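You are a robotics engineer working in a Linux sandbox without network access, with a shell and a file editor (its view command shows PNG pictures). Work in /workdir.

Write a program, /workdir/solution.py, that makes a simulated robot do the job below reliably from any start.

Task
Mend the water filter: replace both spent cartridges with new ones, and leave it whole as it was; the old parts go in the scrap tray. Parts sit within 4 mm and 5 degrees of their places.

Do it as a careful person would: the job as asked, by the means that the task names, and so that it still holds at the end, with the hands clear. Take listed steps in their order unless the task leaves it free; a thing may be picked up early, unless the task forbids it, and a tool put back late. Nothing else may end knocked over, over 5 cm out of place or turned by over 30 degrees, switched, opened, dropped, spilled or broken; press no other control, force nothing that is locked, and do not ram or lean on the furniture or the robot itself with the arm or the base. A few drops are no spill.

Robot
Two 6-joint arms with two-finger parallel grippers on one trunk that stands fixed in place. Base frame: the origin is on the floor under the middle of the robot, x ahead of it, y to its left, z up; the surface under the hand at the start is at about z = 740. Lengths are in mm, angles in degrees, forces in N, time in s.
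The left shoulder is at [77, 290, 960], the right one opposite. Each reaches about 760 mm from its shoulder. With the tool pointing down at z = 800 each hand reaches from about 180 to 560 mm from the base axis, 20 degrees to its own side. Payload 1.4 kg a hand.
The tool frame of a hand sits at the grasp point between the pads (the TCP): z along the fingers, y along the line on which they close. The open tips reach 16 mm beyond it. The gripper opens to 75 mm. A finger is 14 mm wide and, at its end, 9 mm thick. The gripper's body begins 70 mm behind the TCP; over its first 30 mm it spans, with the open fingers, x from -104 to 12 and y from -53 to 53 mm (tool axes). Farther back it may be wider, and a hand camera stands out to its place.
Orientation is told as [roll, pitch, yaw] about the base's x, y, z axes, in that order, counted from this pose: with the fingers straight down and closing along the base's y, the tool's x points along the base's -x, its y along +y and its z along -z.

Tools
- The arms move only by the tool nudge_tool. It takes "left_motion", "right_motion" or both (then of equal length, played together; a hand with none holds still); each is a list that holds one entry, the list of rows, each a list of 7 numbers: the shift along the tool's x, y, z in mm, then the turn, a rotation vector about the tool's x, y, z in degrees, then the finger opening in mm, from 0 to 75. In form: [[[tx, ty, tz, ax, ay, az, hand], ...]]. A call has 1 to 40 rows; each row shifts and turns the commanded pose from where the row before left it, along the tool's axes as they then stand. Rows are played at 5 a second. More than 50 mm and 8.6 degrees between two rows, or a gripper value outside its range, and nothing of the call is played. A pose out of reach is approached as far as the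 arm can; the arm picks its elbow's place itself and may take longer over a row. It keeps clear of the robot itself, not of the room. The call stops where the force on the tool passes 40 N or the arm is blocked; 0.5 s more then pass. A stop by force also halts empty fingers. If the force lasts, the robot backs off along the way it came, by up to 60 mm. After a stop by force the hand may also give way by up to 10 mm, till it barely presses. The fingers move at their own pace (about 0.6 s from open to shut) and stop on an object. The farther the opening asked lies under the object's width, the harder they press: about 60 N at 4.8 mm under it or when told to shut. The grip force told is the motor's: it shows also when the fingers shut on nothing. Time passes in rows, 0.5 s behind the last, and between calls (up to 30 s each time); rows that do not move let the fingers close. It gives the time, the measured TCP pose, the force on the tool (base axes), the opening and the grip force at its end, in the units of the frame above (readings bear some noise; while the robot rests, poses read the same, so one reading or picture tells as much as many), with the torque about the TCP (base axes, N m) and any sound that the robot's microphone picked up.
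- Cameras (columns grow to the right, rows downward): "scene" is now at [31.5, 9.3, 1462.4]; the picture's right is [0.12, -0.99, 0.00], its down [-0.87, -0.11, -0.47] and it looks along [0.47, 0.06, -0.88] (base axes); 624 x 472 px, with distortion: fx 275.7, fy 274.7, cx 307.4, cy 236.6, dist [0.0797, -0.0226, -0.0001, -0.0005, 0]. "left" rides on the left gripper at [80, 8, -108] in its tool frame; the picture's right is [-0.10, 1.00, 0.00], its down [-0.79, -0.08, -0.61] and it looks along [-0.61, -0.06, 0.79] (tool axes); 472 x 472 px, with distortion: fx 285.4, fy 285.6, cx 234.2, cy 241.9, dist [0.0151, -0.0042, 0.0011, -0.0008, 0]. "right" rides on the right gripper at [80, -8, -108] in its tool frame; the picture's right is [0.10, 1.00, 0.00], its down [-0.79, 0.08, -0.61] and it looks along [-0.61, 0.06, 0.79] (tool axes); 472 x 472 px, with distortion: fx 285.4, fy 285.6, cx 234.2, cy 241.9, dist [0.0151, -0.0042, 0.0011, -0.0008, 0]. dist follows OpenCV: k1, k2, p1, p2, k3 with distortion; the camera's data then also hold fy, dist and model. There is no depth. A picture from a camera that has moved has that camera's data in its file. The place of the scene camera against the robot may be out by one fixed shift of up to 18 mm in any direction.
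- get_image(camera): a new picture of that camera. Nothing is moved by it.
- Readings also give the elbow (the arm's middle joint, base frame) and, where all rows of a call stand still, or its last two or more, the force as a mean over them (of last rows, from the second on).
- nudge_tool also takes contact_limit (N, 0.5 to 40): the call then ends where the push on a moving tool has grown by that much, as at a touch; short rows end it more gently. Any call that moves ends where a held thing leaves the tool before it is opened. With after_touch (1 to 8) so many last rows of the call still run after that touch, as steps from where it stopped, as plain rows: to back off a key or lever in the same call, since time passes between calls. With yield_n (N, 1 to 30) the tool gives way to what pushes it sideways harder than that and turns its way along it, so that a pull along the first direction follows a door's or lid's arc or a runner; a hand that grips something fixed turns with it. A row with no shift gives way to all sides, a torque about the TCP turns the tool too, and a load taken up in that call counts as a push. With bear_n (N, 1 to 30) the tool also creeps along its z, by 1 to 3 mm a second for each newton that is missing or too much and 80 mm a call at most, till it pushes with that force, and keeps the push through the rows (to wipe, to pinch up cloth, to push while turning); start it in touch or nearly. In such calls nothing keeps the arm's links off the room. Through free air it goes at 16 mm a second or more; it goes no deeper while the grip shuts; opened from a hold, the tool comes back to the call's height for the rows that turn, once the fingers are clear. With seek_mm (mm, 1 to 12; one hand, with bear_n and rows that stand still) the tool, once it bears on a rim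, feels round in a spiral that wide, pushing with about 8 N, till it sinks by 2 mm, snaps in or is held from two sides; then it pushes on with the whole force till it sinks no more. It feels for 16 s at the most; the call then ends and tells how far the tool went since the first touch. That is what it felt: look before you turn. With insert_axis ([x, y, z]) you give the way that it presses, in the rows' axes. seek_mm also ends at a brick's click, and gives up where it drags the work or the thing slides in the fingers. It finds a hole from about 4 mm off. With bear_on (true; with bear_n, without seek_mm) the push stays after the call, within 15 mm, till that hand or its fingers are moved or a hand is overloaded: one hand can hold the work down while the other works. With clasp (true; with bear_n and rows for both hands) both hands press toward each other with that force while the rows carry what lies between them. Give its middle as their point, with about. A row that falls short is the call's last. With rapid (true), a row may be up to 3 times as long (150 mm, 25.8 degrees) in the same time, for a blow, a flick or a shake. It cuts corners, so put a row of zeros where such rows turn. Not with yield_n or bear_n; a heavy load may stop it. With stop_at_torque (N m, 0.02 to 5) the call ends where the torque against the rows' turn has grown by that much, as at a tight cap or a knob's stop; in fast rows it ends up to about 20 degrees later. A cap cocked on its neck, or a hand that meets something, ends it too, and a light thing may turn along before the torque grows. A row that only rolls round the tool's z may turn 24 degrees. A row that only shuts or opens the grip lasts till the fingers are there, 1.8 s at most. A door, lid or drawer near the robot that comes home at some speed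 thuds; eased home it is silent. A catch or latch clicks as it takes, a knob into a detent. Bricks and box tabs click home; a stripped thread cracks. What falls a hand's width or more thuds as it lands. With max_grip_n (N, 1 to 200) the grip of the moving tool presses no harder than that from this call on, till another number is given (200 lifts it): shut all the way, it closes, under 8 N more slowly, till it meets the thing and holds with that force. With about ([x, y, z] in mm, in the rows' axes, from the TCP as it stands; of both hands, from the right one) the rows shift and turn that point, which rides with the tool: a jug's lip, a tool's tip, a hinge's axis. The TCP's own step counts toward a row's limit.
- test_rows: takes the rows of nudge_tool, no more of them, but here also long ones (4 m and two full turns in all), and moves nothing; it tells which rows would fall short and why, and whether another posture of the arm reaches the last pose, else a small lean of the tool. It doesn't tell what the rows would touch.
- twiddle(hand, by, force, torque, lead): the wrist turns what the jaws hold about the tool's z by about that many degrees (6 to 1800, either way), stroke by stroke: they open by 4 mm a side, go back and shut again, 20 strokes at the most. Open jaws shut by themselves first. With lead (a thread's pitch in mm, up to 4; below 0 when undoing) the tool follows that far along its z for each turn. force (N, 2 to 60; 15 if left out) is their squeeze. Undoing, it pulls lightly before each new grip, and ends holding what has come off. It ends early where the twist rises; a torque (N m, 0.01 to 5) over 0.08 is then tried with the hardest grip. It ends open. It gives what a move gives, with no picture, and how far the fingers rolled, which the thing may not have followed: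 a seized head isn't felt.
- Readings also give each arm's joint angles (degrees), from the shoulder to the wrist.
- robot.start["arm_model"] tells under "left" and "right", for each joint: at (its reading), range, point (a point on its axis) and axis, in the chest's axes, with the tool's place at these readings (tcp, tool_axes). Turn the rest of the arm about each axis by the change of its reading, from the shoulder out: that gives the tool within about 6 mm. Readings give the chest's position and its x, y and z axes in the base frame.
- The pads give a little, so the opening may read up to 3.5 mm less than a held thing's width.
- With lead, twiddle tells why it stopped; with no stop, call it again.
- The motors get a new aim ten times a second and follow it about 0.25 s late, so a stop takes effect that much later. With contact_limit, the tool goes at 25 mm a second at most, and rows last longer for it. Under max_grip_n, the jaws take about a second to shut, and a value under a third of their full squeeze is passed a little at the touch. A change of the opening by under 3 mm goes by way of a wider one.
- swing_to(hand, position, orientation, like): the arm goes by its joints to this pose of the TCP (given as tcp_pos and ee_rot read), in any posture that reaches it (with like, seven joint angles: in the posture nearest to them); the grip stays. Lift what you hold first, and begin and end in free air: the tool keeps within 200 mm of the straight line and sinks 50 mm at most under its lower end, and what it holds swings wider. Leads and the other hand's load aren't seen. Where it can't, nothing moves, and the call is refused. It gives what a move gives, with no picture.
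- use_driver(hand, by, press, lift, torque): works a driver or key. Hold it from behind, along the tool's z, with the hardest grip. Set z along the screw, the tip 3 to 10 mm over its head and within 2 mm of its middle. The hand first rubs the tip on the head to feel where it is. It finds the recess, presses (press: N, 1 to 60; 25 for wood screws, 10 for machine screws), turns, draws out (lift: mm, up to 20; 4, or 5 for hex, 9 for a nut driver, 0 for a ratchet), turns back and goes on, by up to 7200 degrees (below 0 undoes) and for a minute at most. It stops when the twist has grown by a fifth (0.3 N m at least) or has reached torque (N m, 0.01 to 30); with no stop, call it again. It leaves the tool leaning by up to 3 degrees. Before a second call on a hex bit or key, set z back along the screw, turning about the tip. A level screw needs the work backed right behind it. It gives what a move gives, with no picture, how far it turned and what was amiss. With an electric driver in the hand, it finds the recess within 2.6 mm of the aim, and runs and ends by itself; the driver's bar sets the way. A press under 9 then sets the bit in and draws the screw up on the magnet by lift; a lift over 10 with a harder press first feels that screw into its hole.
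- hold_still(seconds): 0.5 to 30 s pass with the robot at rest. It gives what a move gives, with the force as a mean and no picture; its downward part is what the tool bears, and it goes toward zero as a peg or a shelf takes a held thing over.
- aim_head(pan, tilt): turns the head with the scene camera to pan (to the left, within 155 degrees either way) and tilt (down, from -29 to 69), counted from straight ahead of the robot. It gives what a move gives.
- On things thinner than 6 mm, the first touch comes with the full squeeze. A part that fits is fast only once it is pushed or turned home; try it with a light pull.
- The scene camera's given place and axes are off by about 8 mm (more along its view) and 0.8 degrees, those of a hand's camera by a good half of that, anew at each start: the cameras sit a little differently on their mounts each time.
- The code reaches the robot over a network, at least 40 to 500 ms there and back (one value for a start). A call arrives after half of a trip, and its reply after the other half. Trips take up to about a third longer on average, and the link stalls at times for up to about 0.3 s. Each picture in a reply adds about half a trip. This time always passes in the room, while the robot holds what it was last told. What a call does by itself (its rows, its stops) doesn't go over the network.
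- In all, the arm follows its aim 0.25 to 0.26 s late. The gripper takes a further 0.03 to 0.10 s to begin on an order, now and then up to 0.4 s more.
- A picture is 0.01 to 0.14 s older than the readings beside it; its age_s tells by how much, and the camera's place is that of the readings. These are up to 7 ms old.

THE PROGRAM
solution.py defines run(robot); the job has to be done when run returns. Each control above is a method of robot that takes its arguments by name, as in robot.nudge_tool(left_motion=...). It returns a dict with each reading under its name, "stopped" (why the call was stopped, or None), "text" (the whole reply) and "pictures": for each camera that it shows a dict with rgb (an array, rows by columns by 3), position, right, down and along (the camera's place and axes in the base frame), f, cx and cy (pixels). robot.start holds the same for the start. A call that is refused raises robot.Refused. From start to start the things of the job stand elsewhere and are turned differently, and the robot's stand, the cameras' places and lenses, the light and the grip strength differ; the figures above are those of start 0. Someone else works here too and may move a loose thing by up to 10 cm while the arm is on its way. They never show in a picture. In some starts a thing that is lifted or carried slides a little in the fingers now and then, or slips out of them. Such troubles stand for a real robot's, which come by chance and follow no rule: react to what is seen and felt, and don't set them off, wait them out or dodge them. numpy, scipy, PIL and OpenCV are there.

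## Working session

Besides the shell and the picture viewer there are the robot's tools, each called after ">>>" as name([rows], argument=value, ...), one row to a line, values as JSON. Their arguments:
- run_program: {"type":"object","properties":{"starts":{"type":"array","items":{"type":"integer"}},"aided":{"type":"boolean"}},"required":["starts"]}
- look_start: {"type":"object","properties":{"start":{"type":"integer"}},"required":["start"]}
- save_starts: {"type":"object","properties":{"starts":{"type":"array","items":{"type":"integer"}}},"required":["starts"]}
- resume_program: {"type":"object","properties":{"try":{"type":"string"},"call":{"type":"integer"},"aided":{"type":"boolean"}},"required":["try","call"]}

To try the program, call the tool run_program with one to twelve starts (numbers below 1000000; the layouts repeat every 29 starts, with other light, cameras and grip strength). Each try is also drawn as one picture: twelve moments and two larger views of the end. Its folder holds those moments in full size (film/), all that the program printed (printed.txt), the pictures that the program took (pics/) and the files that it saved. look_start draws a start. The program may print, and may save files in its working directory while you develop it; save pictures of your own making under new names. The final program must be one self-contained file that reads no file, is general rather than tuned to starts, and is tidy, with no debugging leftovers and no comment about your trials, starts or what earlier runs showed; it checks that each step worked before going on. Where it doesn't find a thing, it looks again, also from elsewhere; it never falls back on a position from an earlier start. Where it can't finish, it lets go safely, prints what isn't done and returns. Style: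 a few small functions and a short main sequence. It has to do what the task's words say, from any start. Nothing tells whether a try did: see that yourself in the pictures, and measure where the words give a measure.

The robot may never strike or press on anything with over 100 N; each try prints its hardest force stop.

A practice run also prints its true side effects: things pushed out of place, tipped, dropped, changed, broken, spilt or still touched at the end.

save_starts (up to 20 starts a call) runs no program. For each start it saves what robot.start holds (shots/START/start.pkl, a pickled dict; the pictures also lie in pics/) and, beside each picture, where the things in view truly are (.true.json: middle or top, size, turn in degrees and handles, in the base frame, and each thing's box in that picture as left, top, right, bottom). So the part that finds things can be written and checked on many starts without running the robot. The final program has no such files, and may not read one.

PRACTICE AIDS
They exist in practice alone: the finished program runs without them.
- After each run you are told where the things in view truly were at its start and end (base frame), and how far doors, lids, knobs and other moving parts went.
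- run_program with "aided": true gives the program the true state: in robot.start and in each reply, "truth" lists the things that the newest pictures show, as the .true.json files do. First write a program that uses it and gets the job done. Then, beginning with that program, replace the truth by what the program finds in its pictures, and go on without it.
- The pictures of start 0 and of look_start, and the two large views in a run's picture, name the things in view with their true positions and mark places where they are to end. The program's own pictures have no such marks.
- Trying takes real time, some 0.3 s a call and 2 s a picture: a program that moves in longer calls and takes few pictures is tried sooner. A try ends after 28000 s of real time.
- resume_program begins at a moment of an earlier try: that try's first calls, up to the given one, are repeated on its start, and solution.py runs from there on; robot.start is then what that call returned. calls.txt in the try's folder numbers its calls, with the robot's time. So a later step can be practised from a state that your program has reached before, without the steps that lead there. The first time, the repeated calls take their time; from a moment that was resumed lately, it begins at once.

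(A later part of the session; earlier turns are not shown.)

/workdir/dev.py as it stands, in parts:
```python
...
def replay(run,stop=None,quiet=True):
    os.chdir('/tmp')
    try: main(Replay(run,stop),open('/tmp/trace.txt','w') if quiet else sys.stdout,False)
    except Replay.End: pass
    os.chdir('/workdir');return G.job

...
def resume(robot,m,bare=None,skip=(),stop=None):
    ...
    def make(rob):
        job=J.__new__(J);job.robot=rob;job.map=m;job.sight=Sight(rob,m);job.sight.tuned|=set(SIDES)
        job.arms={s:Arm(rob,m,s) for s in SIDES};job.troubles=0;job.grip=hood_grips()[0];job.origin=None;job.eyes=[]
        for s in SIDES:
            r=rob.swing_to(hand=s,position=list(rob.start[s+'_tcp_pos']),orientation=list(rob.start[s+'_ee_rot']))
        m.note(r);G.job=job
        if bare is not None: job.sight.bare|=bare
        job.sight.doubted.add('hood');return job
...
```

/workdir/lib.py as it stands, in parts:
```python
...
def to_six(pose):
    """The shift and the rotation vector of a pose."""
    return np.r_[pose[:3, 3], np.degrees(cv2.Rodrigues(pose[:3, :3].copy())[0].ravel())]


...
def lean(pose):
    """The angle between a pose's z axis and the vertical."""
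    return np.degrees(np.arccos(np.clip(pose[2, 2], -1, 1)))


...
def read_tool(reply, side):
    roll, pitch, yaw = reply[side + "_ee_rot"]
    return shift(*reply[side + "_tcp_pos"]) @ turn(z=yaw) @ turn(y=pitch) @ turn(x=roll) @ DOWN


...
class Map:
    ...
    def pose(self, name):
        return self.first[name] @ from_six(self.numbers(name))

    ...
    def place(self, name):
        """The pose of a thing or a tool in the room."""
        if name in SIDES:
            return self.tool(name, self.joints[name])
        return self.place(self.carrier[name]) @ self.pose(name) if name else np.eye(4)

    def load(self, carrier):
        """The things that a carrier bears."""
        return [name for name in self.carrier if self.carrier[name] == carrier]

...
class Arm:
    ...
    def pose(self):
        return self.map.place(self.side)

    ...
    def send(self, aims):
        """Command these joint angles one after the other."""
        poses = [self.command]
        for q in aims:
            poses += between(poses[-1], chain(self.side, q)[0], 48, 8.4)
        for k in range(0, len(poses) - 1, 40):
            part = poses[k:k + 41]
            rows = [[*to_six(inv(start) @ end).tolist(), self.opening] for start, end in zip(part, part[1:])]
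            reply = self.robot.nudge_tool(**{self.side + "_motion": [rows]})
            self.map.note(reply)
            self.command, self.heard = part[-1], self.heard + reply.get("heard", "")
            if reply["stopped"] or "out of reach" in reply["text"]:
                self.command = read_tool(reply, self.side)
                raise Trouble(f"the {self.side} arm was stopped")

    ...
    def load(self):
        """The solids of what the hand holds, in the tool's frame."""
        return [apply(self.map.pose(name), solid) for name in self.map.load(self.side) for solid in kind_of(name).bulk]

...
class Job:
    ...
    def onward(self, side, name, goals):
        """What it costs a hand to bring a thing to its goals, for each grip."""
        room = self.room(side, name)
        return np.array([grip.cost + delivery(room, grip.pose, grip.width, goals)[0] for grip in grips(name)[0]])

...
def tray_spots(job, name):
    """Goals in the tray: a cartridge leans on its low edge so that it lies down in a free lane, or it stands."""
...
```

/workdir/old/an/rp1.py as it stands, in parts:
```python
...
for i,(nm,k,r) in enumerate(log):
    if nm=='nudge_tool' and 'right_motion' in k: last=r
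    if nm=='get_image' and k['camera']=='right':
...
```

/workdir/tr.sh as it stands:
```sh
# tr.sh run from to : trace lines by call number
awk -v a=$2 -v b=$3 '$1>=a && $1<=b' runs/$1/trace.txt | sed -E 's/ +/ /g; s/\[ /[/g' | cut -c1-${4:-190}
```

```bash
cd /workdir && sh tr.sh 033_start133 16 40 170; echo ...;  sh tr.sh 033_start133 196 260 170
```

```text
 16 49 =look right try(-2,-1,-0|0) let(-1,-1,0|0) ERR 
 16 49 take_off_hood 
 16 49 pick hood
 16 49 grasp right hood (472,-87,911 t30 h27) grip (-0,-3,141 t30 h90)
 17 53 =jaws 75 F[-1 2 0] w75.0
 18 57 =travel (437,-105,980 t30 h27) r miss [-1. 0.9 1.2] [-0.7 0.5 -0.1] F[3 2 2] w75.0
 19 58 =move (437,-105,980 t30 h27) r miss [-0.1 1.4 1.5] [-0.4 0.1 -0.1] F[3 2 2] w75.0
 19 58 =settle r miss [-0.1 1.4 1.5] [-0.4 0.1 -0.1] F[3 2 2] w75.0
 20 58 =look right fir hor fr1 fr2 ERR 
 21 61 =move (457,-95,941 t30 h27) r miss [-0.8 0.8 0.9] [-0.2 0.2 -0.3] F[-2 -1 -1] w75.0
 21 61 =settle r miss [-0.8 0.8 0.9] [-0.2 0.2 -0.3] F[-2 -1 -1] w75.0
 22 61 =look right fir fr1 fr2 ERR 
 23 64 =move (472,-87,911 t30 h27) r miss [-1.9 -0.1 -0.7] [-0.3 0.4 -0.1] F[-3 -1 -1] w75.0
 25 67 =settle r miss [0.5 1. 0.3] [-0.3 -0.2 -0.1] F[0 -1 -1] w75.0
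 26 69 =jaws 0 F[0 0 0] w59.2
 27 71 =move (473,-86,936 t30 h27) r miss [-0.7 0.3 -4.8] [-0. 0.4 -0.1] F[2 1 -2] w59.2
 28 75 =move (473,-86,1037 t30 h27) r miss [0.2 -0.7 1.9] [0. -0.2 0.1] F[-5 -2 -6] w59.2
 29 75 =look right fir hod(-1,-0,-2|0)[in hand [0.4 -3.3 141.3] l0] hor fr1 fr2 ERR 
 30 84 !! stopped in row 27 (right hand): the held thing left the tool; the commanded pose is now the measured one None 
 30 84 TROUBLE the right arm was stopped
 30 84 recover 
 31 85 =jaws 0 F[0 0 0] w0.2
 32 88 =jaws 75 F[0 0 1] w75.0
 32 88 take_off_hood 
 33 90 =travel (306,-615,940 t25 h-52) r miss [1. 0.6 -0.9] [0.3 0.6 0.2] F[3 -3 1] w75.0
 34 90 =look right DOUBT {'hood'} ERR 
 35 93 =travel (250,-420,1040 t10 h-30) r miss [-1.1 2.7 0.4] [0.1 -0.2 0.2] F[0 1 -1] w75.0
 36 93 =look scene fir try let hor fr1 fr2 DOUBT {'hood'} ERR 
 37 97 =travel (306,-615,940 t25 h-52) r miss [-2.3 3.3 -4. ] [0. 0.8 -0.1] F[-1 2 -2] w75.0
 38 97 =look right DOUBT {'hood'} ERR 
 39 101 =travel (250,-420,1040 t10 h-30) r miss [-0.6 0.9 0.8] [0.1 -0.3 0.3] F[-2 2 -3] w75.0
 40 104 =travel (291,239,934 t25 h-15) l miss [-2.6 -1.1 0.7] [0.6 0.1 -0.2] F[0 0 1] w74.9
...
196 436 =look right hod(-1,3,1|0) DOUBT {'spent 2'} ERR hood(3,-9,-2|1)
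197 440 =jaws 2 F[0 -2 0] w2.5
198 443 =travel (388,-498,840 t8 h-47) r miss [-0.4 1.9 0.2] [-0.2 0.2 -0.1] F[-3 1 0] w2.5
199 446 =move (388,-498,785 t8 h-47) r miss [-0.4 0.4 0.3] [-0.1 0.1 -0. ] F[-4 2 -1] w2.5
200 447 =move (369,-513,785 t8 h-47) r miss [1.9 1.3 -1.4] [-0.3 0.4 -0. ] F[2 -1 -1] w2.5
201 450 =move (342,-519,785 t8 h-47) r miss [0.9 1.7 0. ] [-0. -0. -0.] F[1 1 -1] w2.5
202 452 =move (316,-530,785 t8 h-47) r miss [2.4 2.5 0.8] [-0.6 -0.1 -0. ] F[-1 2 0] w2.5
203 454 =move (293,-546,785 t8 h-47) r miss [2. 2. 1.2] [-0.3 -0.4 0. ] F[-1 2 0] w2.5
204 456 =move (272,-565,785 t8 h-47) r miss [3.2 1.8 1.2] [-0.7 -0.3 0. ] F[0 2 0] w2.4
205 458 =move (255,-588,785 t8 h-47) r miss [2.3 -1.1 1.5] [-0.2 -0.1 -0.1] F[1 -1 0] w2.6
206 461 =move (255,-588,840 t8 h-47) r miss [1.7 0.2 1. ] [-0.2 -0.1 -0.1] F[2 -2 0] w2.6
207 463 =jaws 75 F[0 1 0] w74.7
207 463 =shove_hood [285.5 -665.7 768.2] h177 l90
207 463 TROUBLE no hand can take hood
207 463 recover 
207 463 put_on_hood 
208 465 =travel (310,-614,923 t25 h-51) r miss [1.1 -2. 4.3] [-0.2 -0.8 -0.2] F[0 1 1] w74.7
209 465 =look right DOUBT {'spent 2', 'hood'} ERR 
210 470 =travel (250,-420,1040 t10 h-30) r miss [-1.1 -0.6 3.6] [-0.2 -1. 0.1] F[0 0 0] w74.7
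211 470 =look scene fir sp1 sp2 try let hor DOUBT {'hood'} ERR spent2(4,-1,-1|0)
212 474 =travel (297,-597,968 t25 h-51) r miss [-3.6 0.7 -5. ] [-0.1 1.2 -0.4] F[0 0 -1] w74.7
213 474 =look right DOUBT {'hood'} ERR 
214 477 =travel (250,-420,1040 t10 h-30) r miss [0.1 -0.9 3.6] [-0.1 -1.1 0.2] F[-1 1 -1] w74.7
215 481 =travel (291,239,934 t25 h-15) l miss [-0.3 -4.8 2.3] [0.8 -0.3 -0.2] F[0 -1 1] w55.8
216 481 =look left fir let DOUBT {'hood'} ERR 
217 486 =travel (489,231,934 t25 h-9) l miss [-2.7 -1.1 -4. ] [0.2 0.7 0.2] F[-5 1 -2] w55.8
218 486 =look left let hor DOUBT {'hood'} ERR 
219 490 =travel (307,69,934 t25 h-43) l miss [-0. -2.1 -0.1] [0.5 0.1 0.2] F[1 -1 1] w55.8
220 490 =look left fir let hor DOUBT {'hood'} ERR 
221 494 =travel (465,73,910 t40 h-29) l miss [0.1 0.5 -3.8] [0.1 0.9 -0.2] F[3 -3 0] w55.8
222 494 =look left fir let hor DOUBT {'hood'} ERR 
223 501 =travel (250,420,1040 t10 h30) l miss [-1.3 -0.4 4.1] [-0.6 -0.5 0.4] F[0 -2 0] w55.8
224 505 =travel (272,-229,979 t25 h18) r miss [-2.3 -0.2 1.9] [-0.6 -0.6 -0.1] F[-1 -1 1] w74.7
225 505 =look right fir try DOUBT {'hood'} ERR 
226 511 =travel (469,-218,979 t25 h11) r miss [-0.9 -0.7 -1.7] [-0.3 0.2 -0.3] F[-1 0 -1] w74.7
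227 511 =look right fir try let DOUBT {'hood'} ERR 
228 517 =travel (328,-434,946 t12 h-27) r miss [-1.2 -1.4 0.7] [0.2 -0.1 -0.1] F[0 0 0] w74.7
229 517 =look right try let DOUBT {'hood'} ERR 
230 523 =travel (455,-419,910 t40 h-17) r miss [-0.8 -1.4 -2.6] [-0.1 0.5 -0.2] F[2 0 0] w74.7
231 523 =look right try let DOUBT {'hood'} ERR 
232 529 =travel (286,-649,923 t25 h-16) r miss [-2. -2.6 0.5] [0. 0.2 0.3] F[0 2 0] w74.7
233 529 =look right DOUBT {'hood'} ERR 
234 534 =travel (250,-420,1040 t10 h-30) r miss [-2.8 -0.7 1.2] [-0. -0.8 -0.6] F[-3 1 -2] w74.7
235 538 =travel (327,208,946 t12 h20) l miss [-0.7 -1.4 -3.5] [-0.2 0.6 0.1] F[0 1 -1] w55.8
236 538 =look left hor DOUBT {'hood'} ERR 
237 542 =travel (495,189,934 t25 h26) l miss [1.6 -3.1 -2.6] [0.1 0.2 0.3] F[4 -2 2] w55.8
238 542 =look left hor DOUBT {'hood'} ERR 
239 546 =travel (289,30,934 t25 h-8) l miss [-0.5 -3.8 0.9] [0.1 0.3 0.3] F[0 -1 0] w55.8
240 546 =look left fir try let hor DOUBT {'hood'} ERR 
241 552 =travel (489,13,934 t25 h6) l miss [-0.3 -1.1 -1.2] [-0.1 0.3 0.4] F[-3 2 -1] w55.8
242 552 =look left fir let hor DOUBT {'hood'} ERR 
243 560 =travel (250,420,1040 t10 h30) l miss [1.4 -3.2 1.8] [-0.3 -0.1 0.1] F[-1 -1 1] w55.8
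244 564 =travel (339,-228,946 t12 h53) r miss [-0.9 -0.7 -1.6] [-0.3 0.2 0.4] F[-1 1 -2] w74.7
245 564 =look right fir try let DOUBT {'hood'} ERR 
246 571 =travel (496,-267,979 t25 h46) r miss [0.9 0.2 -1.1] [0.1 0.2 -0.1] F[4 1 1] w74.7
247 571 =look right fir sp2 try let DOUBT {'hood'} ERR 
248 577 =travel (325,-455,946 t12 h8) r miss [1.7 -0.5 -0.5] [0.3 -0.4 -0.1] F[1 -1 1] w74.7
249 577 =look right fir try let DOUBT {'hood'} ERR 
250 583 =travel (492,-473,934 t25 h18) r miss [-0.3 -2.2 0. ] [0.2 -0.1 0.1] F[2 -1 1] w74.7
251 583 =look right sp1 hod(151,496,-7|81) try let ERR 
251 583 pick hood
251 583 shove_hood [490.1 -240.1 774.5] h-103 l80
252 591 =travel (419,-250,929 t25 h8) r miss [-1.2 -0.2 1.6] [-0.2 -0.1 -0.7] F[2 1 2] w74.7
253 591 =look right fir sp1 sp2 try let DOUBT {'hood'} ERR 
253 591 =shove_hood [489.9 -240.1 774.5] h-103 l80
253 591 TROUBLE no hand can take hood
253 591 recover 
253 591 put_on_hood 
254 599 =travel (401,-203,892 t40 h16) r miss [-1.1 -1.4 1.6] [0.1 0. -0.1] F[0 0 1] w74.7
255 599 =look right fir sp1 try let DOUBT {'hood'} ERR 
256 605 =travel (250,-420,1040 t10 h-30) r miss [-0.5 0.4 0. ] [0.4 -0.7 0. ] F[-3 1 -3] w74.7
257 605 =look scene fir sp1 sp2 try let hor DOUBT {'hood'} ERR 
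258 611 =travel (472,-183,928 t12 h16) r miss [-3.5 1.8 -1.6] [-0.4 0.1 -0.4] F[-2 0 -1] w74.7
259 611 =look right fir sp2 DOUBT {'hood'} ERR 
260 617 =travel (250,-420,1040 t10 h-30) r miss [-0.6 -1.5 0.8] [0.4 -0.4 0.2] F[-1 1 0] w74.7
```

View /workdir/runs/033_start133/film.png

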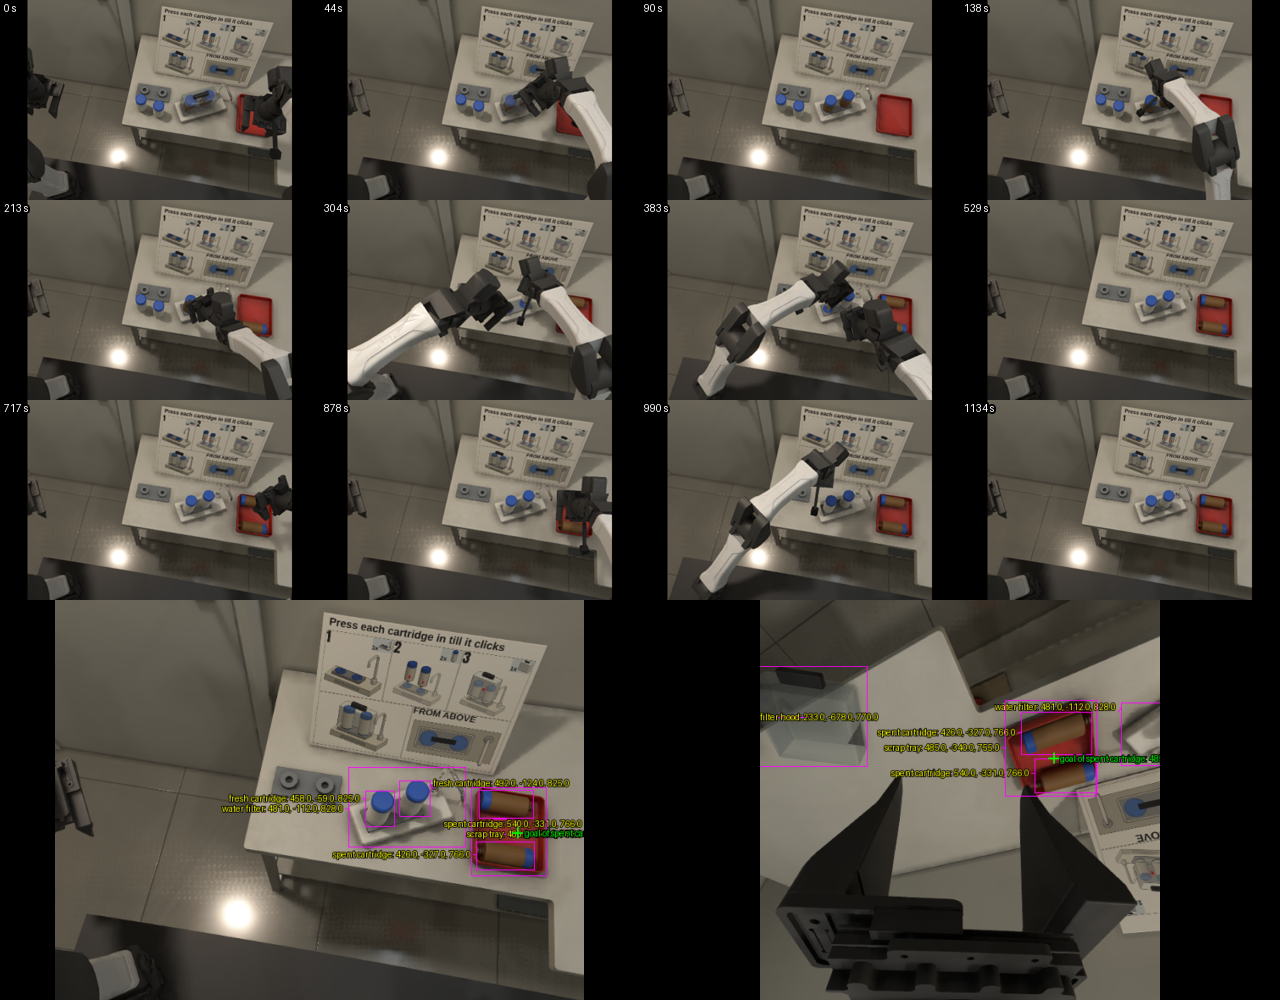

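```bash
cd /workdir && sh tr.sh 033_start133 40 60 150 | grep -v travel; echo ...;  sh tr.sh 033_start133 186 196 170; python3 - <<'E'
import pickle,numpy as np
L=pickle.load(open('runs/033_start133/log.pkl','rb'))
last=None
for k,(n,kw,r) in enumerate(L):
    for t in r.get('truth',[]) or []:
        if 'hood' in t['name']:
            s={a:b for a,b in t.items() if a not in('box','name')}
            s=str(s)[:200]
            if s!=last: print(k,s)
            last=s
E
```

```text
 41 104 =look left fir let fr1 fr2 DOUBT {'hood'} ERR 
 43 109 =look left let hor fr2 DOUBT {'hood'} ERR 
 45 113 =look left fir hod(-25,5,21|90) try let hor fr1 fr2 ERR hood(-10,-42,-10|-15)
 45 113 scrap spent 1
 45 113 pick spent 1
 46 123 grasp right spent 1 (490,-117,855 t35 h-48) grip (-2,0,-15 t35 h0)
 47 124 =jaws 62 F[-1 0 0] w62.2
 49 130 =move (460,-83,920 t35 h-48) r miss [-3.2 0.7 0.4] [0.1 0.3 -0.3] F[-2 -2 -1] w62.2
 49 130 =settle r miss [-3.2 0.7 0.4] [0.1 0.3 -0.3] F[-2 -2 -1] w62.2
 50 130 =look right fir try let ERR 
 51 133 =move (478,-102,883 t35 h-48) r miss [-0.2 0.3 1.5] [0.1 0. 0. ] F[-1 -1 -1] w62.2
 51 133 =settle r miss [-0.2 0.3 1.5] [0.1 0. 0. ] F[-1 -1 -1] w62.2
 52 133 =look right fir try let ERR 
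 53 136 =move (491,-116,855 t35 h-48) r miss [-0.2 0.5 2.3] [-0. -0.1 0. ] F[-2 0 0] w62.2
 54 138 =settle r miss [-0.1 -0.3 0.2] [-0.1 -0.1 0.1] F[-3 -3 -1] w62.2
 55 139 =jaws 0 F[0 1 -1] w43.0
 56 141 !! None pop 
 56 141 =move (491,-116,880 t35 h-48) r miss [-1.4 -0.3 -3.3] [0.5 0.2 -0.2] F[0 0 -1] w43.0
 57 144 =move (491,-116,910 t35 h-48) r miss [-1.8 -0.7 -5.2] [0.8 0.3 -0.4] F[3 2 0] w43.0
 58 144 =look right fir sp1[in hand [-1.9 -0.2 -15. ] l1] try let ERR 
...
186 412 =push 5 z859.4 F[-2 1 5] w43.0
187 414 =push 9 z855.1 F[-6 4 6] w43.0
188 416 !! None snap 
188 416 =push 13 z849.0 F[0 0 11] w43.0
189 417 =push 0 z852.3 F[-5 6 -1] w43.0
189 417 release fresh 2 at [459.2 -53.4 868.9] lean 1
190 420 =jaws 56 F[1 0 0] w55.8
191 422 =move (431,-22,910 t34 h-47) l miss [-2. -3. -1.6] [-0. 0.3 -0.1] F[0 0 0] w55.8
192 422 =look left try let fr2 DOUBT {'spent 2'} ERR 
193 422 =look right fir fr2 DOUBT {'spent 2'} ERR 
193 422 mount fresh 2 [array([1.1, 0. , 0.5])]
193 422 put_on_hood 
193 422 pick hood
193 422 shove_hood [329.4 -589.2 766.7] h127 l91
194 430 =travel (250,420,1040 t10 h30) l miss [-1.4 -3.5 2.1] [0. -0.3 0.2] F[-2 -2 -2] w55.8
195 436 =travel (280,-536,921 t25 h-47) r miss [-0.6 -2.1 -0.6] [0. 0.6 -0.2] F[0 -1 1] w55.8
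196 436 =look right hod(-1,3,1|0) DOUBT {'spent 2'} ERR hood(3,-9,-2|1)
0 {'centre': [476.0, -90.0, 839.0], 'size': [135.0, 60.0, 139.0], 'yaw': -63.0, 'tilt': 0, 'foot_top_z': [770.0, 909.0]}
26 {'centre': [476.0, -90.0, 840.0], 'size': [135.0, 60.0, 139.0], 'yaw': -63.0, 'tilt': 0, 'foot_top_z': [770.0, 909.0]}
27 {'centre': [475.0, -91.0, 859.0], 'size': [135.0, 60.0, 139.0], 'yaw': -63.0, 'tilt': 1, 'foot_top_z': [789.0, 929.0]}
28 {'centre': [475.0, -90.0, 967.0], 'size': [135.0, 60.0, 139.0], 'yaw': -63.0, 'tilt': 0, 'foot_top_z': [898.0, 1037.0]}
30 {'centre': [325.0, -583.0, 770.0], 'size': [135.0, 60.0, 139.0], 'yaw': -144.0, 'tilt': 90, 'foot_top_z': [740.0, 800.0]}
200 {'centre': [318.0, -591.0, 770.0], 'size': [135.0, 60.0, 139.0], 'yaw': -142.0, 'tilt': 90, 'foot_top_z': [740.0, 800.0]}
201 {'centre': [300.0, -602.0, 770.0], 'size': [135.0, 60.0, 139.0], 'yaw': -135.0, 'tilt': 90, 'foot_top_z': [740.0, 800.0]}
202 {'centre': [284.0, -616.0, 770.0], 'size': [135.0, 60.0, 139.0], 'yaw': -130.0, 'tilt': 90, 'foot_top_z': [740.0, 800.0]}
203 {'centre': [269.0, -632.0, 770.0], 'size': [135.0, 60.0, 139.0], 'yaw': -124.0, 'tilt': 90, 'foot_top_z': [740.0, 800.0]}
204 {'centre': [250.0, -652.0, 770.0], 'size': [135.0, 60.0, 139.0], 'yaw': -123.0, 'tilt': 90, 'foot_top_z': [740.0, 800.0]}
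205 {'centre': [233.0, -677.0, 770.0], 'size': [135.0, 60.0, 139.0], 'yaw': -123.0, 'tilt': 90, 'foot_top_z': [740.0, 800.0]}
206 {'centre': [233.0, -678.0, 770.0], 'size': [135.0, 60.0, 139.0], 'yaw': -124.0, 'tilt': 90, 'foot_top_z': [740.0, 800.0]}
```

```bash
cd /workdir && cat mont.py | head -30; cat off.py; python3 - <<'E'
import cv2,numpy as np
ims=[cv2.resize(cv2.imread('runs/033_start133/ov/%03d.jpg'%k),(472,472)) for k in (34,38,45,196,209,213,233,251)]
cv2.imwrite('v/a.png',np.vstack([np.hstack(ims[:4]),np.hstack(ims[4:])]))
E
```

```text
import sys,cv2,numpy as np
def mont(files,out,cols=3,scale=1.0,crop=None,labels=None):
    ims=[]
    for i,f in enumerate(files):
        im=cv2.imread(f) if isinstance(f,str) else f.copy()
        if crop: im=im[crop[1]:crop[3],crop[0]:crop[2]]
        im=cv2.resize(im,None,fx=scale,fy=scale,interpolation=cv2.INTER_CUBIC if scale>=1 else cv2.INTER_AREA)
        lab=labels[i] if labels else (f[-28:] if isinstance(f,str) else str(i))
        cv2.putText(im,lab,(3,14),0,0.45,(0,255,255),1)
        ims.append(im)
    h=max(i.shape[0] for i in ims); w=max(i.shape[1] for i in ims)
    rows=(len(ims)+cols-1)//cols
    M=np.zeros((rows*h,cols*w,3),np.uint8)
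    for k,im in enumerate(ims):
        M[k//cols*h:k//cols*h+im.shape[0],k%cols*w:k%cols*w+im.shape[1]]=im
    cv2.imwrite(out,M)
if __name__=='__main__':
    mont(sys.argv[4:],sys.argv[1],int(sys.argv[2]),float(sys.argv[3]))
"""offline helpers"""
import sys;sys.path.insert(0,'/workdir')
from lib import *
import lib,pickle,lay,time
from mont import mont
np.set_printoptions(precision=1,suppress=True,linewidth=200)
class Fake:
    def __init__(s,start): s.start=start;s.pics=dict(start['pictures'])
    def get_image(s,camera): return {'pictures':s.pics}
_pic=Sight.picture
def picture(s,camera):
    s.view=_pic(s,camera);return s.view
Sight.picture=picture
_vi=View.__init__
def vi(s,camera,p): _vi(s,camera,p);s.rgb=p['rgb']
View.__init__=vi
def draw(view,im,pose,looks,others,scale):
    sp,n,col,so=outline(view,pose,layered(view,pose,looks,others,view.hidden))
    if not len(sp): return
    px=view.project(apply(pose,sp));off,w=edges(view,px,n,col,2)
    for q,o,ww in zip(px,off,w): cv2.circle(im,tuple(((q+.5)*scale*16-8).astype(int)),14,(0,255,0) if ww>.3 and abs(o)<1 else (0,0,255),-1,cv2.LINE_AA,4)
def overlay(S,scale=1.5,bulk=False):
    view=S.view;m=S.map
    im=view.rgb[...,::-1].copy();cs=cv2.findContours(view.hidden,cv2.RETR_LIST,cv2.CHAIN_APPROX_NONE)[0];cv2.drawContours(im,cs,-1,(255,0,255),1)
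    im=cv2.resize(im,None,fx=scale,fy=scale,interpolation=cv2.INTER_CUBIC);eye=inv(m.eye(view))
    for n in m.carrier:
        if m.carrier[n]!='filter': draw(view,im,eye@m.place(n),S.looks(n),S.others(view,n),scale)
        if bulk:
            for b in kind_of(n).bulk:
                p=apply(eye@m.place(n),b)
                if p[:,2].min()>15: cv2.polylines(im,[cv2.convexHull((view.project(p)*scale).astype(np.int32))],True,(255,255,0),1)
    return im
TN={'tray':'scrap tray','filter':'water filter','leaflet':'filter leaflet','holder':'cartridge holder','hood':'filter hood','fresh':'fresh cartridge','spent':'spent cartridge'}
MID={'tray':(0,0,15),'filter':(20.8,-4.3,88),'leaflet':(0,0,133),'holder':(0,0,11),'hood':(0,0,69.5),'fresh':(0,0,-46),'spent':(0,0,-46)}
def errors(m,T):
    out={}
    for n in m.carrier:
        k=n.split()[0];c=apply(m.place(n),MID[k]);ts=[t for t in T if t['name']==TN[k]]
        if ts: t=min(ts,key=lambda t:norm(c-t['centre']));out[n]=(c-t['centre'],lean(m.place(n))-(t.get('tilt')or 0) if k in('fresh','spent') else (bearing(m.place(n)[:3,0])-t['yaw']+90)%180-90)
    return out
def fmt(E): return ' '.join('%s(%.0f,%.0f,%.0f|%.0f)'%(n.replace(' ',''),*e,a) for n,(e,a) in E.items())
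```

View /workdir/v/a.png

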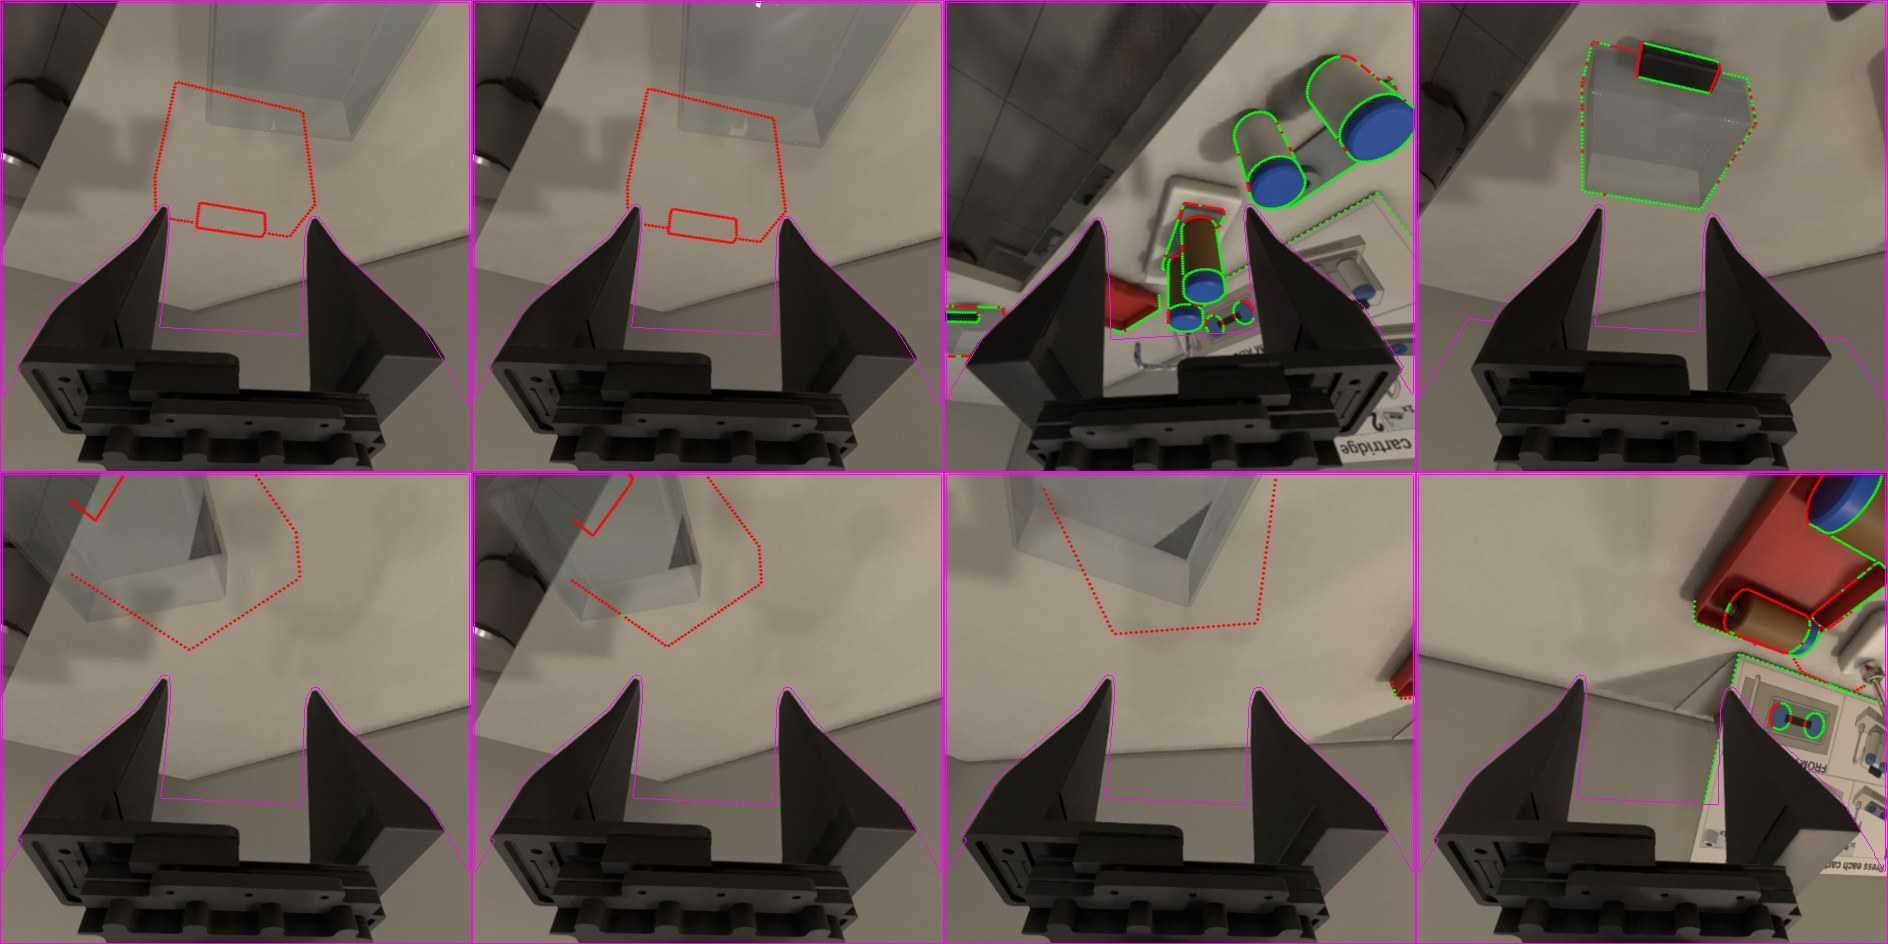

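```bash
cd /workdir && cat > q.py <<'E'
from dev import *
import dev
L=pickle.load(open('runs/033_start135/log.pkl','rb'))
for k in (36,37,38,62,64,65,66):
    n,kw,r=L[k]
    print(k,n,len(kw.get('right_motion',[[]])[0]),r['right_tcp_pos'],r['right_ee_rot'],r['time_s'],r['text'][:260].split('time_s')[0].replace('\n',' '))
print(np.round(L[64][1]['right_motion'][0][:12],1))
print(L[64][2]['text'])
job=replay('033_start135',146)
m=job.map
for n in m.carrier: print(n,m.carrier[n],np.round(m.place(n)[:3,3]),round(lean(m.place(n))))
name='spent 2'
goals=tray_spots(job,name);print(len(goals),sorted({round(g.cost,2) for g in goals}))
for g in goals[:40:2]: print(round(g.cost,2),np.round(g.pose[:3,3]),round(lean(g.pose)))
for s in SIDES: print(s,np.round(job.onward(s,name,goals),1))
print(inv(m.place('tray'))@m.place('spent 1'))
E
python3 q.py
```

```text
36 nudge_tool 24 [525.0, -569.0, 948.6] [-1.0, -46.7, -27.9] 93.8 
37 nudge_tool 4 [524.9, -568.9, 948.6] [-1.0, -46.7, -27.9] 95.3 
38 nudge_tool 4 [525.1, -568.7, 948.5] [-1.0, -46.7, -27.9] 97.1 
62 nudge_tool 8 [432.3, -23.9, 909.7] [1.3, -15.7, 68.7] 143.9 
64 nudge_tool 40 [369.3, -6.8, 1016.3] [1.5, -15.9, 68.8] 148.9 
65 nudge_tool 4 [380.2, -5.7, 1000.2] [1.7, -15.2, 68.8] 150.5 
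66 nudge_tool 4 [380.6, -5.8, 1000.3] [1.6, -15.2, 68.9] 152.4 
[[-12.    9.8 -23.4  -0.1  -0.2   0.2   0. ]
 [ -5.5   5.7 -15.3   0.6   0.3   0.    0. ]
 [ -5.5   7.9 -15.3  -0.   -0.    0.    0. ]
 [ -4.5   8.3 -15.4  -0.   -0.    0.    0. ]
 [  9.7  21.3 -13.8  -0.9   1.7   0.3   0. ]
 [  3.1  18.  -21.3   0.1  -0.3  -0.    0. ]
 [  4.7  17.7 -20.7   0.1  -0.3  -0.    0. ]
 [  6.4  17.3 -20.1   0.1  -0.4  -0.    0. ]
 [  8.   16.8 -19.5   0.   -0.4  -0.    0. ]
 [  3.4  -9.2   5.5  -0.6  -0.7   4.8   0. ]
 [  2.7  -9.5   5.3  -0.6  -0.7   4.8   0. ]
 [  6.7  -7.8   4.3  -0.3   0.5   4.6   0. ]]
time_s: 148.9
left_tcp_pos: [247.7, 413.6, 1041.4]
left_ee_rot: [-0.6, -8.5, 32.6]
left_wrist_force: [1.7, -0.1, 0.4]
left_torque: [-0.04, 0.0, 0.04]
left_width: 75.0
left_finger_force: 0.2
left_joint angles: [-31.7, -7.9, 0.0, 97.0, 82.5, 89.5, 0.8]
left_elbow: [47.1, 292.4, 1222.9]
right_tcp_pos: [369.3, -6.8, 1016.3]
right_ee_rot: [1.5, -15.9, 68.8]
right_wrist_force: [-7.8, -5.4, -3.6]
right_torque: [-0.07, 0.06, -0.07]
right_width: 0.1
right_finger_force: 45.1
right_joint angles: [42.8, 34.4, 0.0, 50.3, 81.5, 81.7, -25.3]
right_elbow: [183.8, -186.6, 1179.8]
right joints allow a turn about the tool's z of: [150.0, -90.0]
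chest position: [-0.1, -0.0, 960.0]
chest axes: [[1.0, -0.0001, -0.0001], [0.0001, 1.0, 0.0], [0.0001, 0.0, 1.0]]
stopped in row 8 (right hand): the held thing left the tool; the commanded pose is now the measured one
Gave up: no hand can take spent 2. Not done: scrap the second spent cartridge, fit the first new cartridge, fit the second new cartridge, put the hood back, check the tray.
calls 147 t 316.5 cpu 79
filter None [455.  12. 739.] 0
spent 1 None [ 485. -234.  775.] 84
spent 2 filter [468.  47. 870.] 0
hood None [ 572. -438.  739.] 0
tray None [ 444. -238.  740.] 0
leaflet None [671. -11. 741.] 0
holder None [476. 203. 740.] 0
fresh 1 None [371. 165. 840.] 0
fresh 2 None [412. 243. 840.] 0
12 [np.float32(1.07), np.float32(1.39), np.float32(1.69)]
1.69 [38. 15. 75.] 50
1.39 [38. 29. 63.] 62
1.07 [38. 41. 47.] 75
1.69 [ 38. -15.  75.] 50
1.39 [ 38. -29.  63.] 62
1.07 [ 38. -41.  47.] 75
left [inf inf inf inf inf inf inf inf inf inf inf inf inf inf inf inf inf inf]
right [inf inf inf inf inf inf inf inf inf inf inf inf inf inf inf inf inf inf]
[[ 0.  -1.   0.  -4. ]
 [ 0.1  0.   1.  41.9]
 [-1.  -0.   0.1 35.4]
 [ 0.   0.   0.   1. ]]
```

```bash
cd /workdir && cat > q.py <<'E'
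from off import *
import glob
for f in sorted(glob.glob('runs/0[23]*/log.pkl')):
    try: L=pickle.load(open(f,'rb'))
    except Exception as e: continue
    for k,(n,kw,r) in enumerate(L[:-1]):
        if n=='swing_to' and 'refused' not in r and k<2:
            s=kw['hand'];print(f[5:17],'swing',np.array(r[s+'_tcp_pos'])-kw['position'],round(r['time_s']-L[k-1][2]['time_s'],1),r['text'].split('\n')[-1][:100])
        if n=='nudge_tool' and (r['stopped'] or 'out of reach' in r['text']):
            s=list(kw)[0].split('_')[0];n2,kw2,r2=L[k+1]
            still=n2=='nudge_tool' and list(kw2)==list(kw) and np.abs(np.array(list(kw2.values())[0][0])[:,:6]).max()<1e-3
            print(f[5:-8],k,s[0],r['text'].split('\n')[-1][:75].replace('(right hand)','').replace('(left hand)',''), to_six(inv(read_tool(r,s))@read_tool(r2,s)) if still else '')
E
python3 q.py
```

```text
020_start43 135 r head pan, tilt: [-20.1, 62.6] 
020_start43 140 r head pan, tilt: [-20.1, 62.6] 
020_start45 32 r stopped in row 26 : the held thing left the tool; the commanded [ 1.1  2.8 -0.7 -0.2  0.4 -0. ]
020_start48 35 r stopped in row 1 : the held thing left the tool; the commanded  [ 0.1  0.1 -0.1  0.   0.   0. ]
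020_start49 30 r stopped in row 9 : the held thing left the tool; the commanded  [ 0.2  0.5  0.8 -0.  -0.1  0.1]
021_start30 183 r stopped in row 4 : the arm was blocked; the commanded pose is n 
021_start51 211 l stopped in row 4 : the arm was blocked; the commanded pose is no 
021_start55 33 r stopped in row 9 : the held thing left the tool; the commanded  [ 0.3  0.6  0.5 -0.  -0.1  0.1]
021_start55 119 r stopped in row 10 : the held thing left the tool; the commanded [-0.  0.  0.  0.  0.  0.]
021_start55 259 l stopped in row 4 : the arm was blocked; the commanded pose is no 
023_start70 197 l stopped in row 4 : the arm was blocked; the commanded pose is no 
024_start74 204 r stopped in row 7 : the held thing left the tool; the commanded  [-0.  -0.1  0.   0.   0.   0. ]
025_start55 209 r stopped in row 7 : the held thing left the tool; the commanded  [-0.1 -0.  -0.1  0.   0.   0. ]
025_start89 125 l stopped in row 8 : the held thing left the tool; the commanded p [-0.  -0.1  0.   0.   0.   0. ]
026_start104 132 r stopped in row 7 : the held thing left the tool; the commanded  [ 0.1 -0.1  0.   0.   0.   0. ]
026_start104 189 l stopped in row 4 : the arm was blocked; the commanded pose is no 
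026_start104 190 l stopped in row 7 : the arm was blocked; the commanded pose is no 
029_start107 swing [0. 0. 0.] 1.1 head pan, tilt: [-3.8, 65.2]
030_start107 swing [0. 0. 0.] 1.1 head pan, tilt: [-3.8, 65.2]
031_start45/ swing [0. 0. 0.] 0.8 head pan, tilt: [2.3, 57.6]
032_start125 228 r stopped in row 4 : the held thing left the tool; the commanded  [ 0.6 -1.3 -2.1  0.2  0.4 -0.2]
032_start128 215 r stopped in row 7 : the held thing left the tool; the commanded  [0. 0. 0. 0. 0. 0.]
033_start133 30 r stopped in row 27 : the held thing left the tool; the commanded [ 0.  -0.1 -0.   0.   0.   0. ]
033_start135 36 r stopped in row 24 : the held thing left the tool; the commanded [ 0.1  0.  -0.1  0.   0.   0. ]
033_start135 64 r stopped in row 8 : the held thing left the tool; the commanded  [ -0.4 -10.2  16.6  -0.2   0.7   0. ]
033_start138 185 l stopped in row 8 : the held thing left the tool; the commanded p [ 0.  -0.   0.1  0.   0.   0. ]
```

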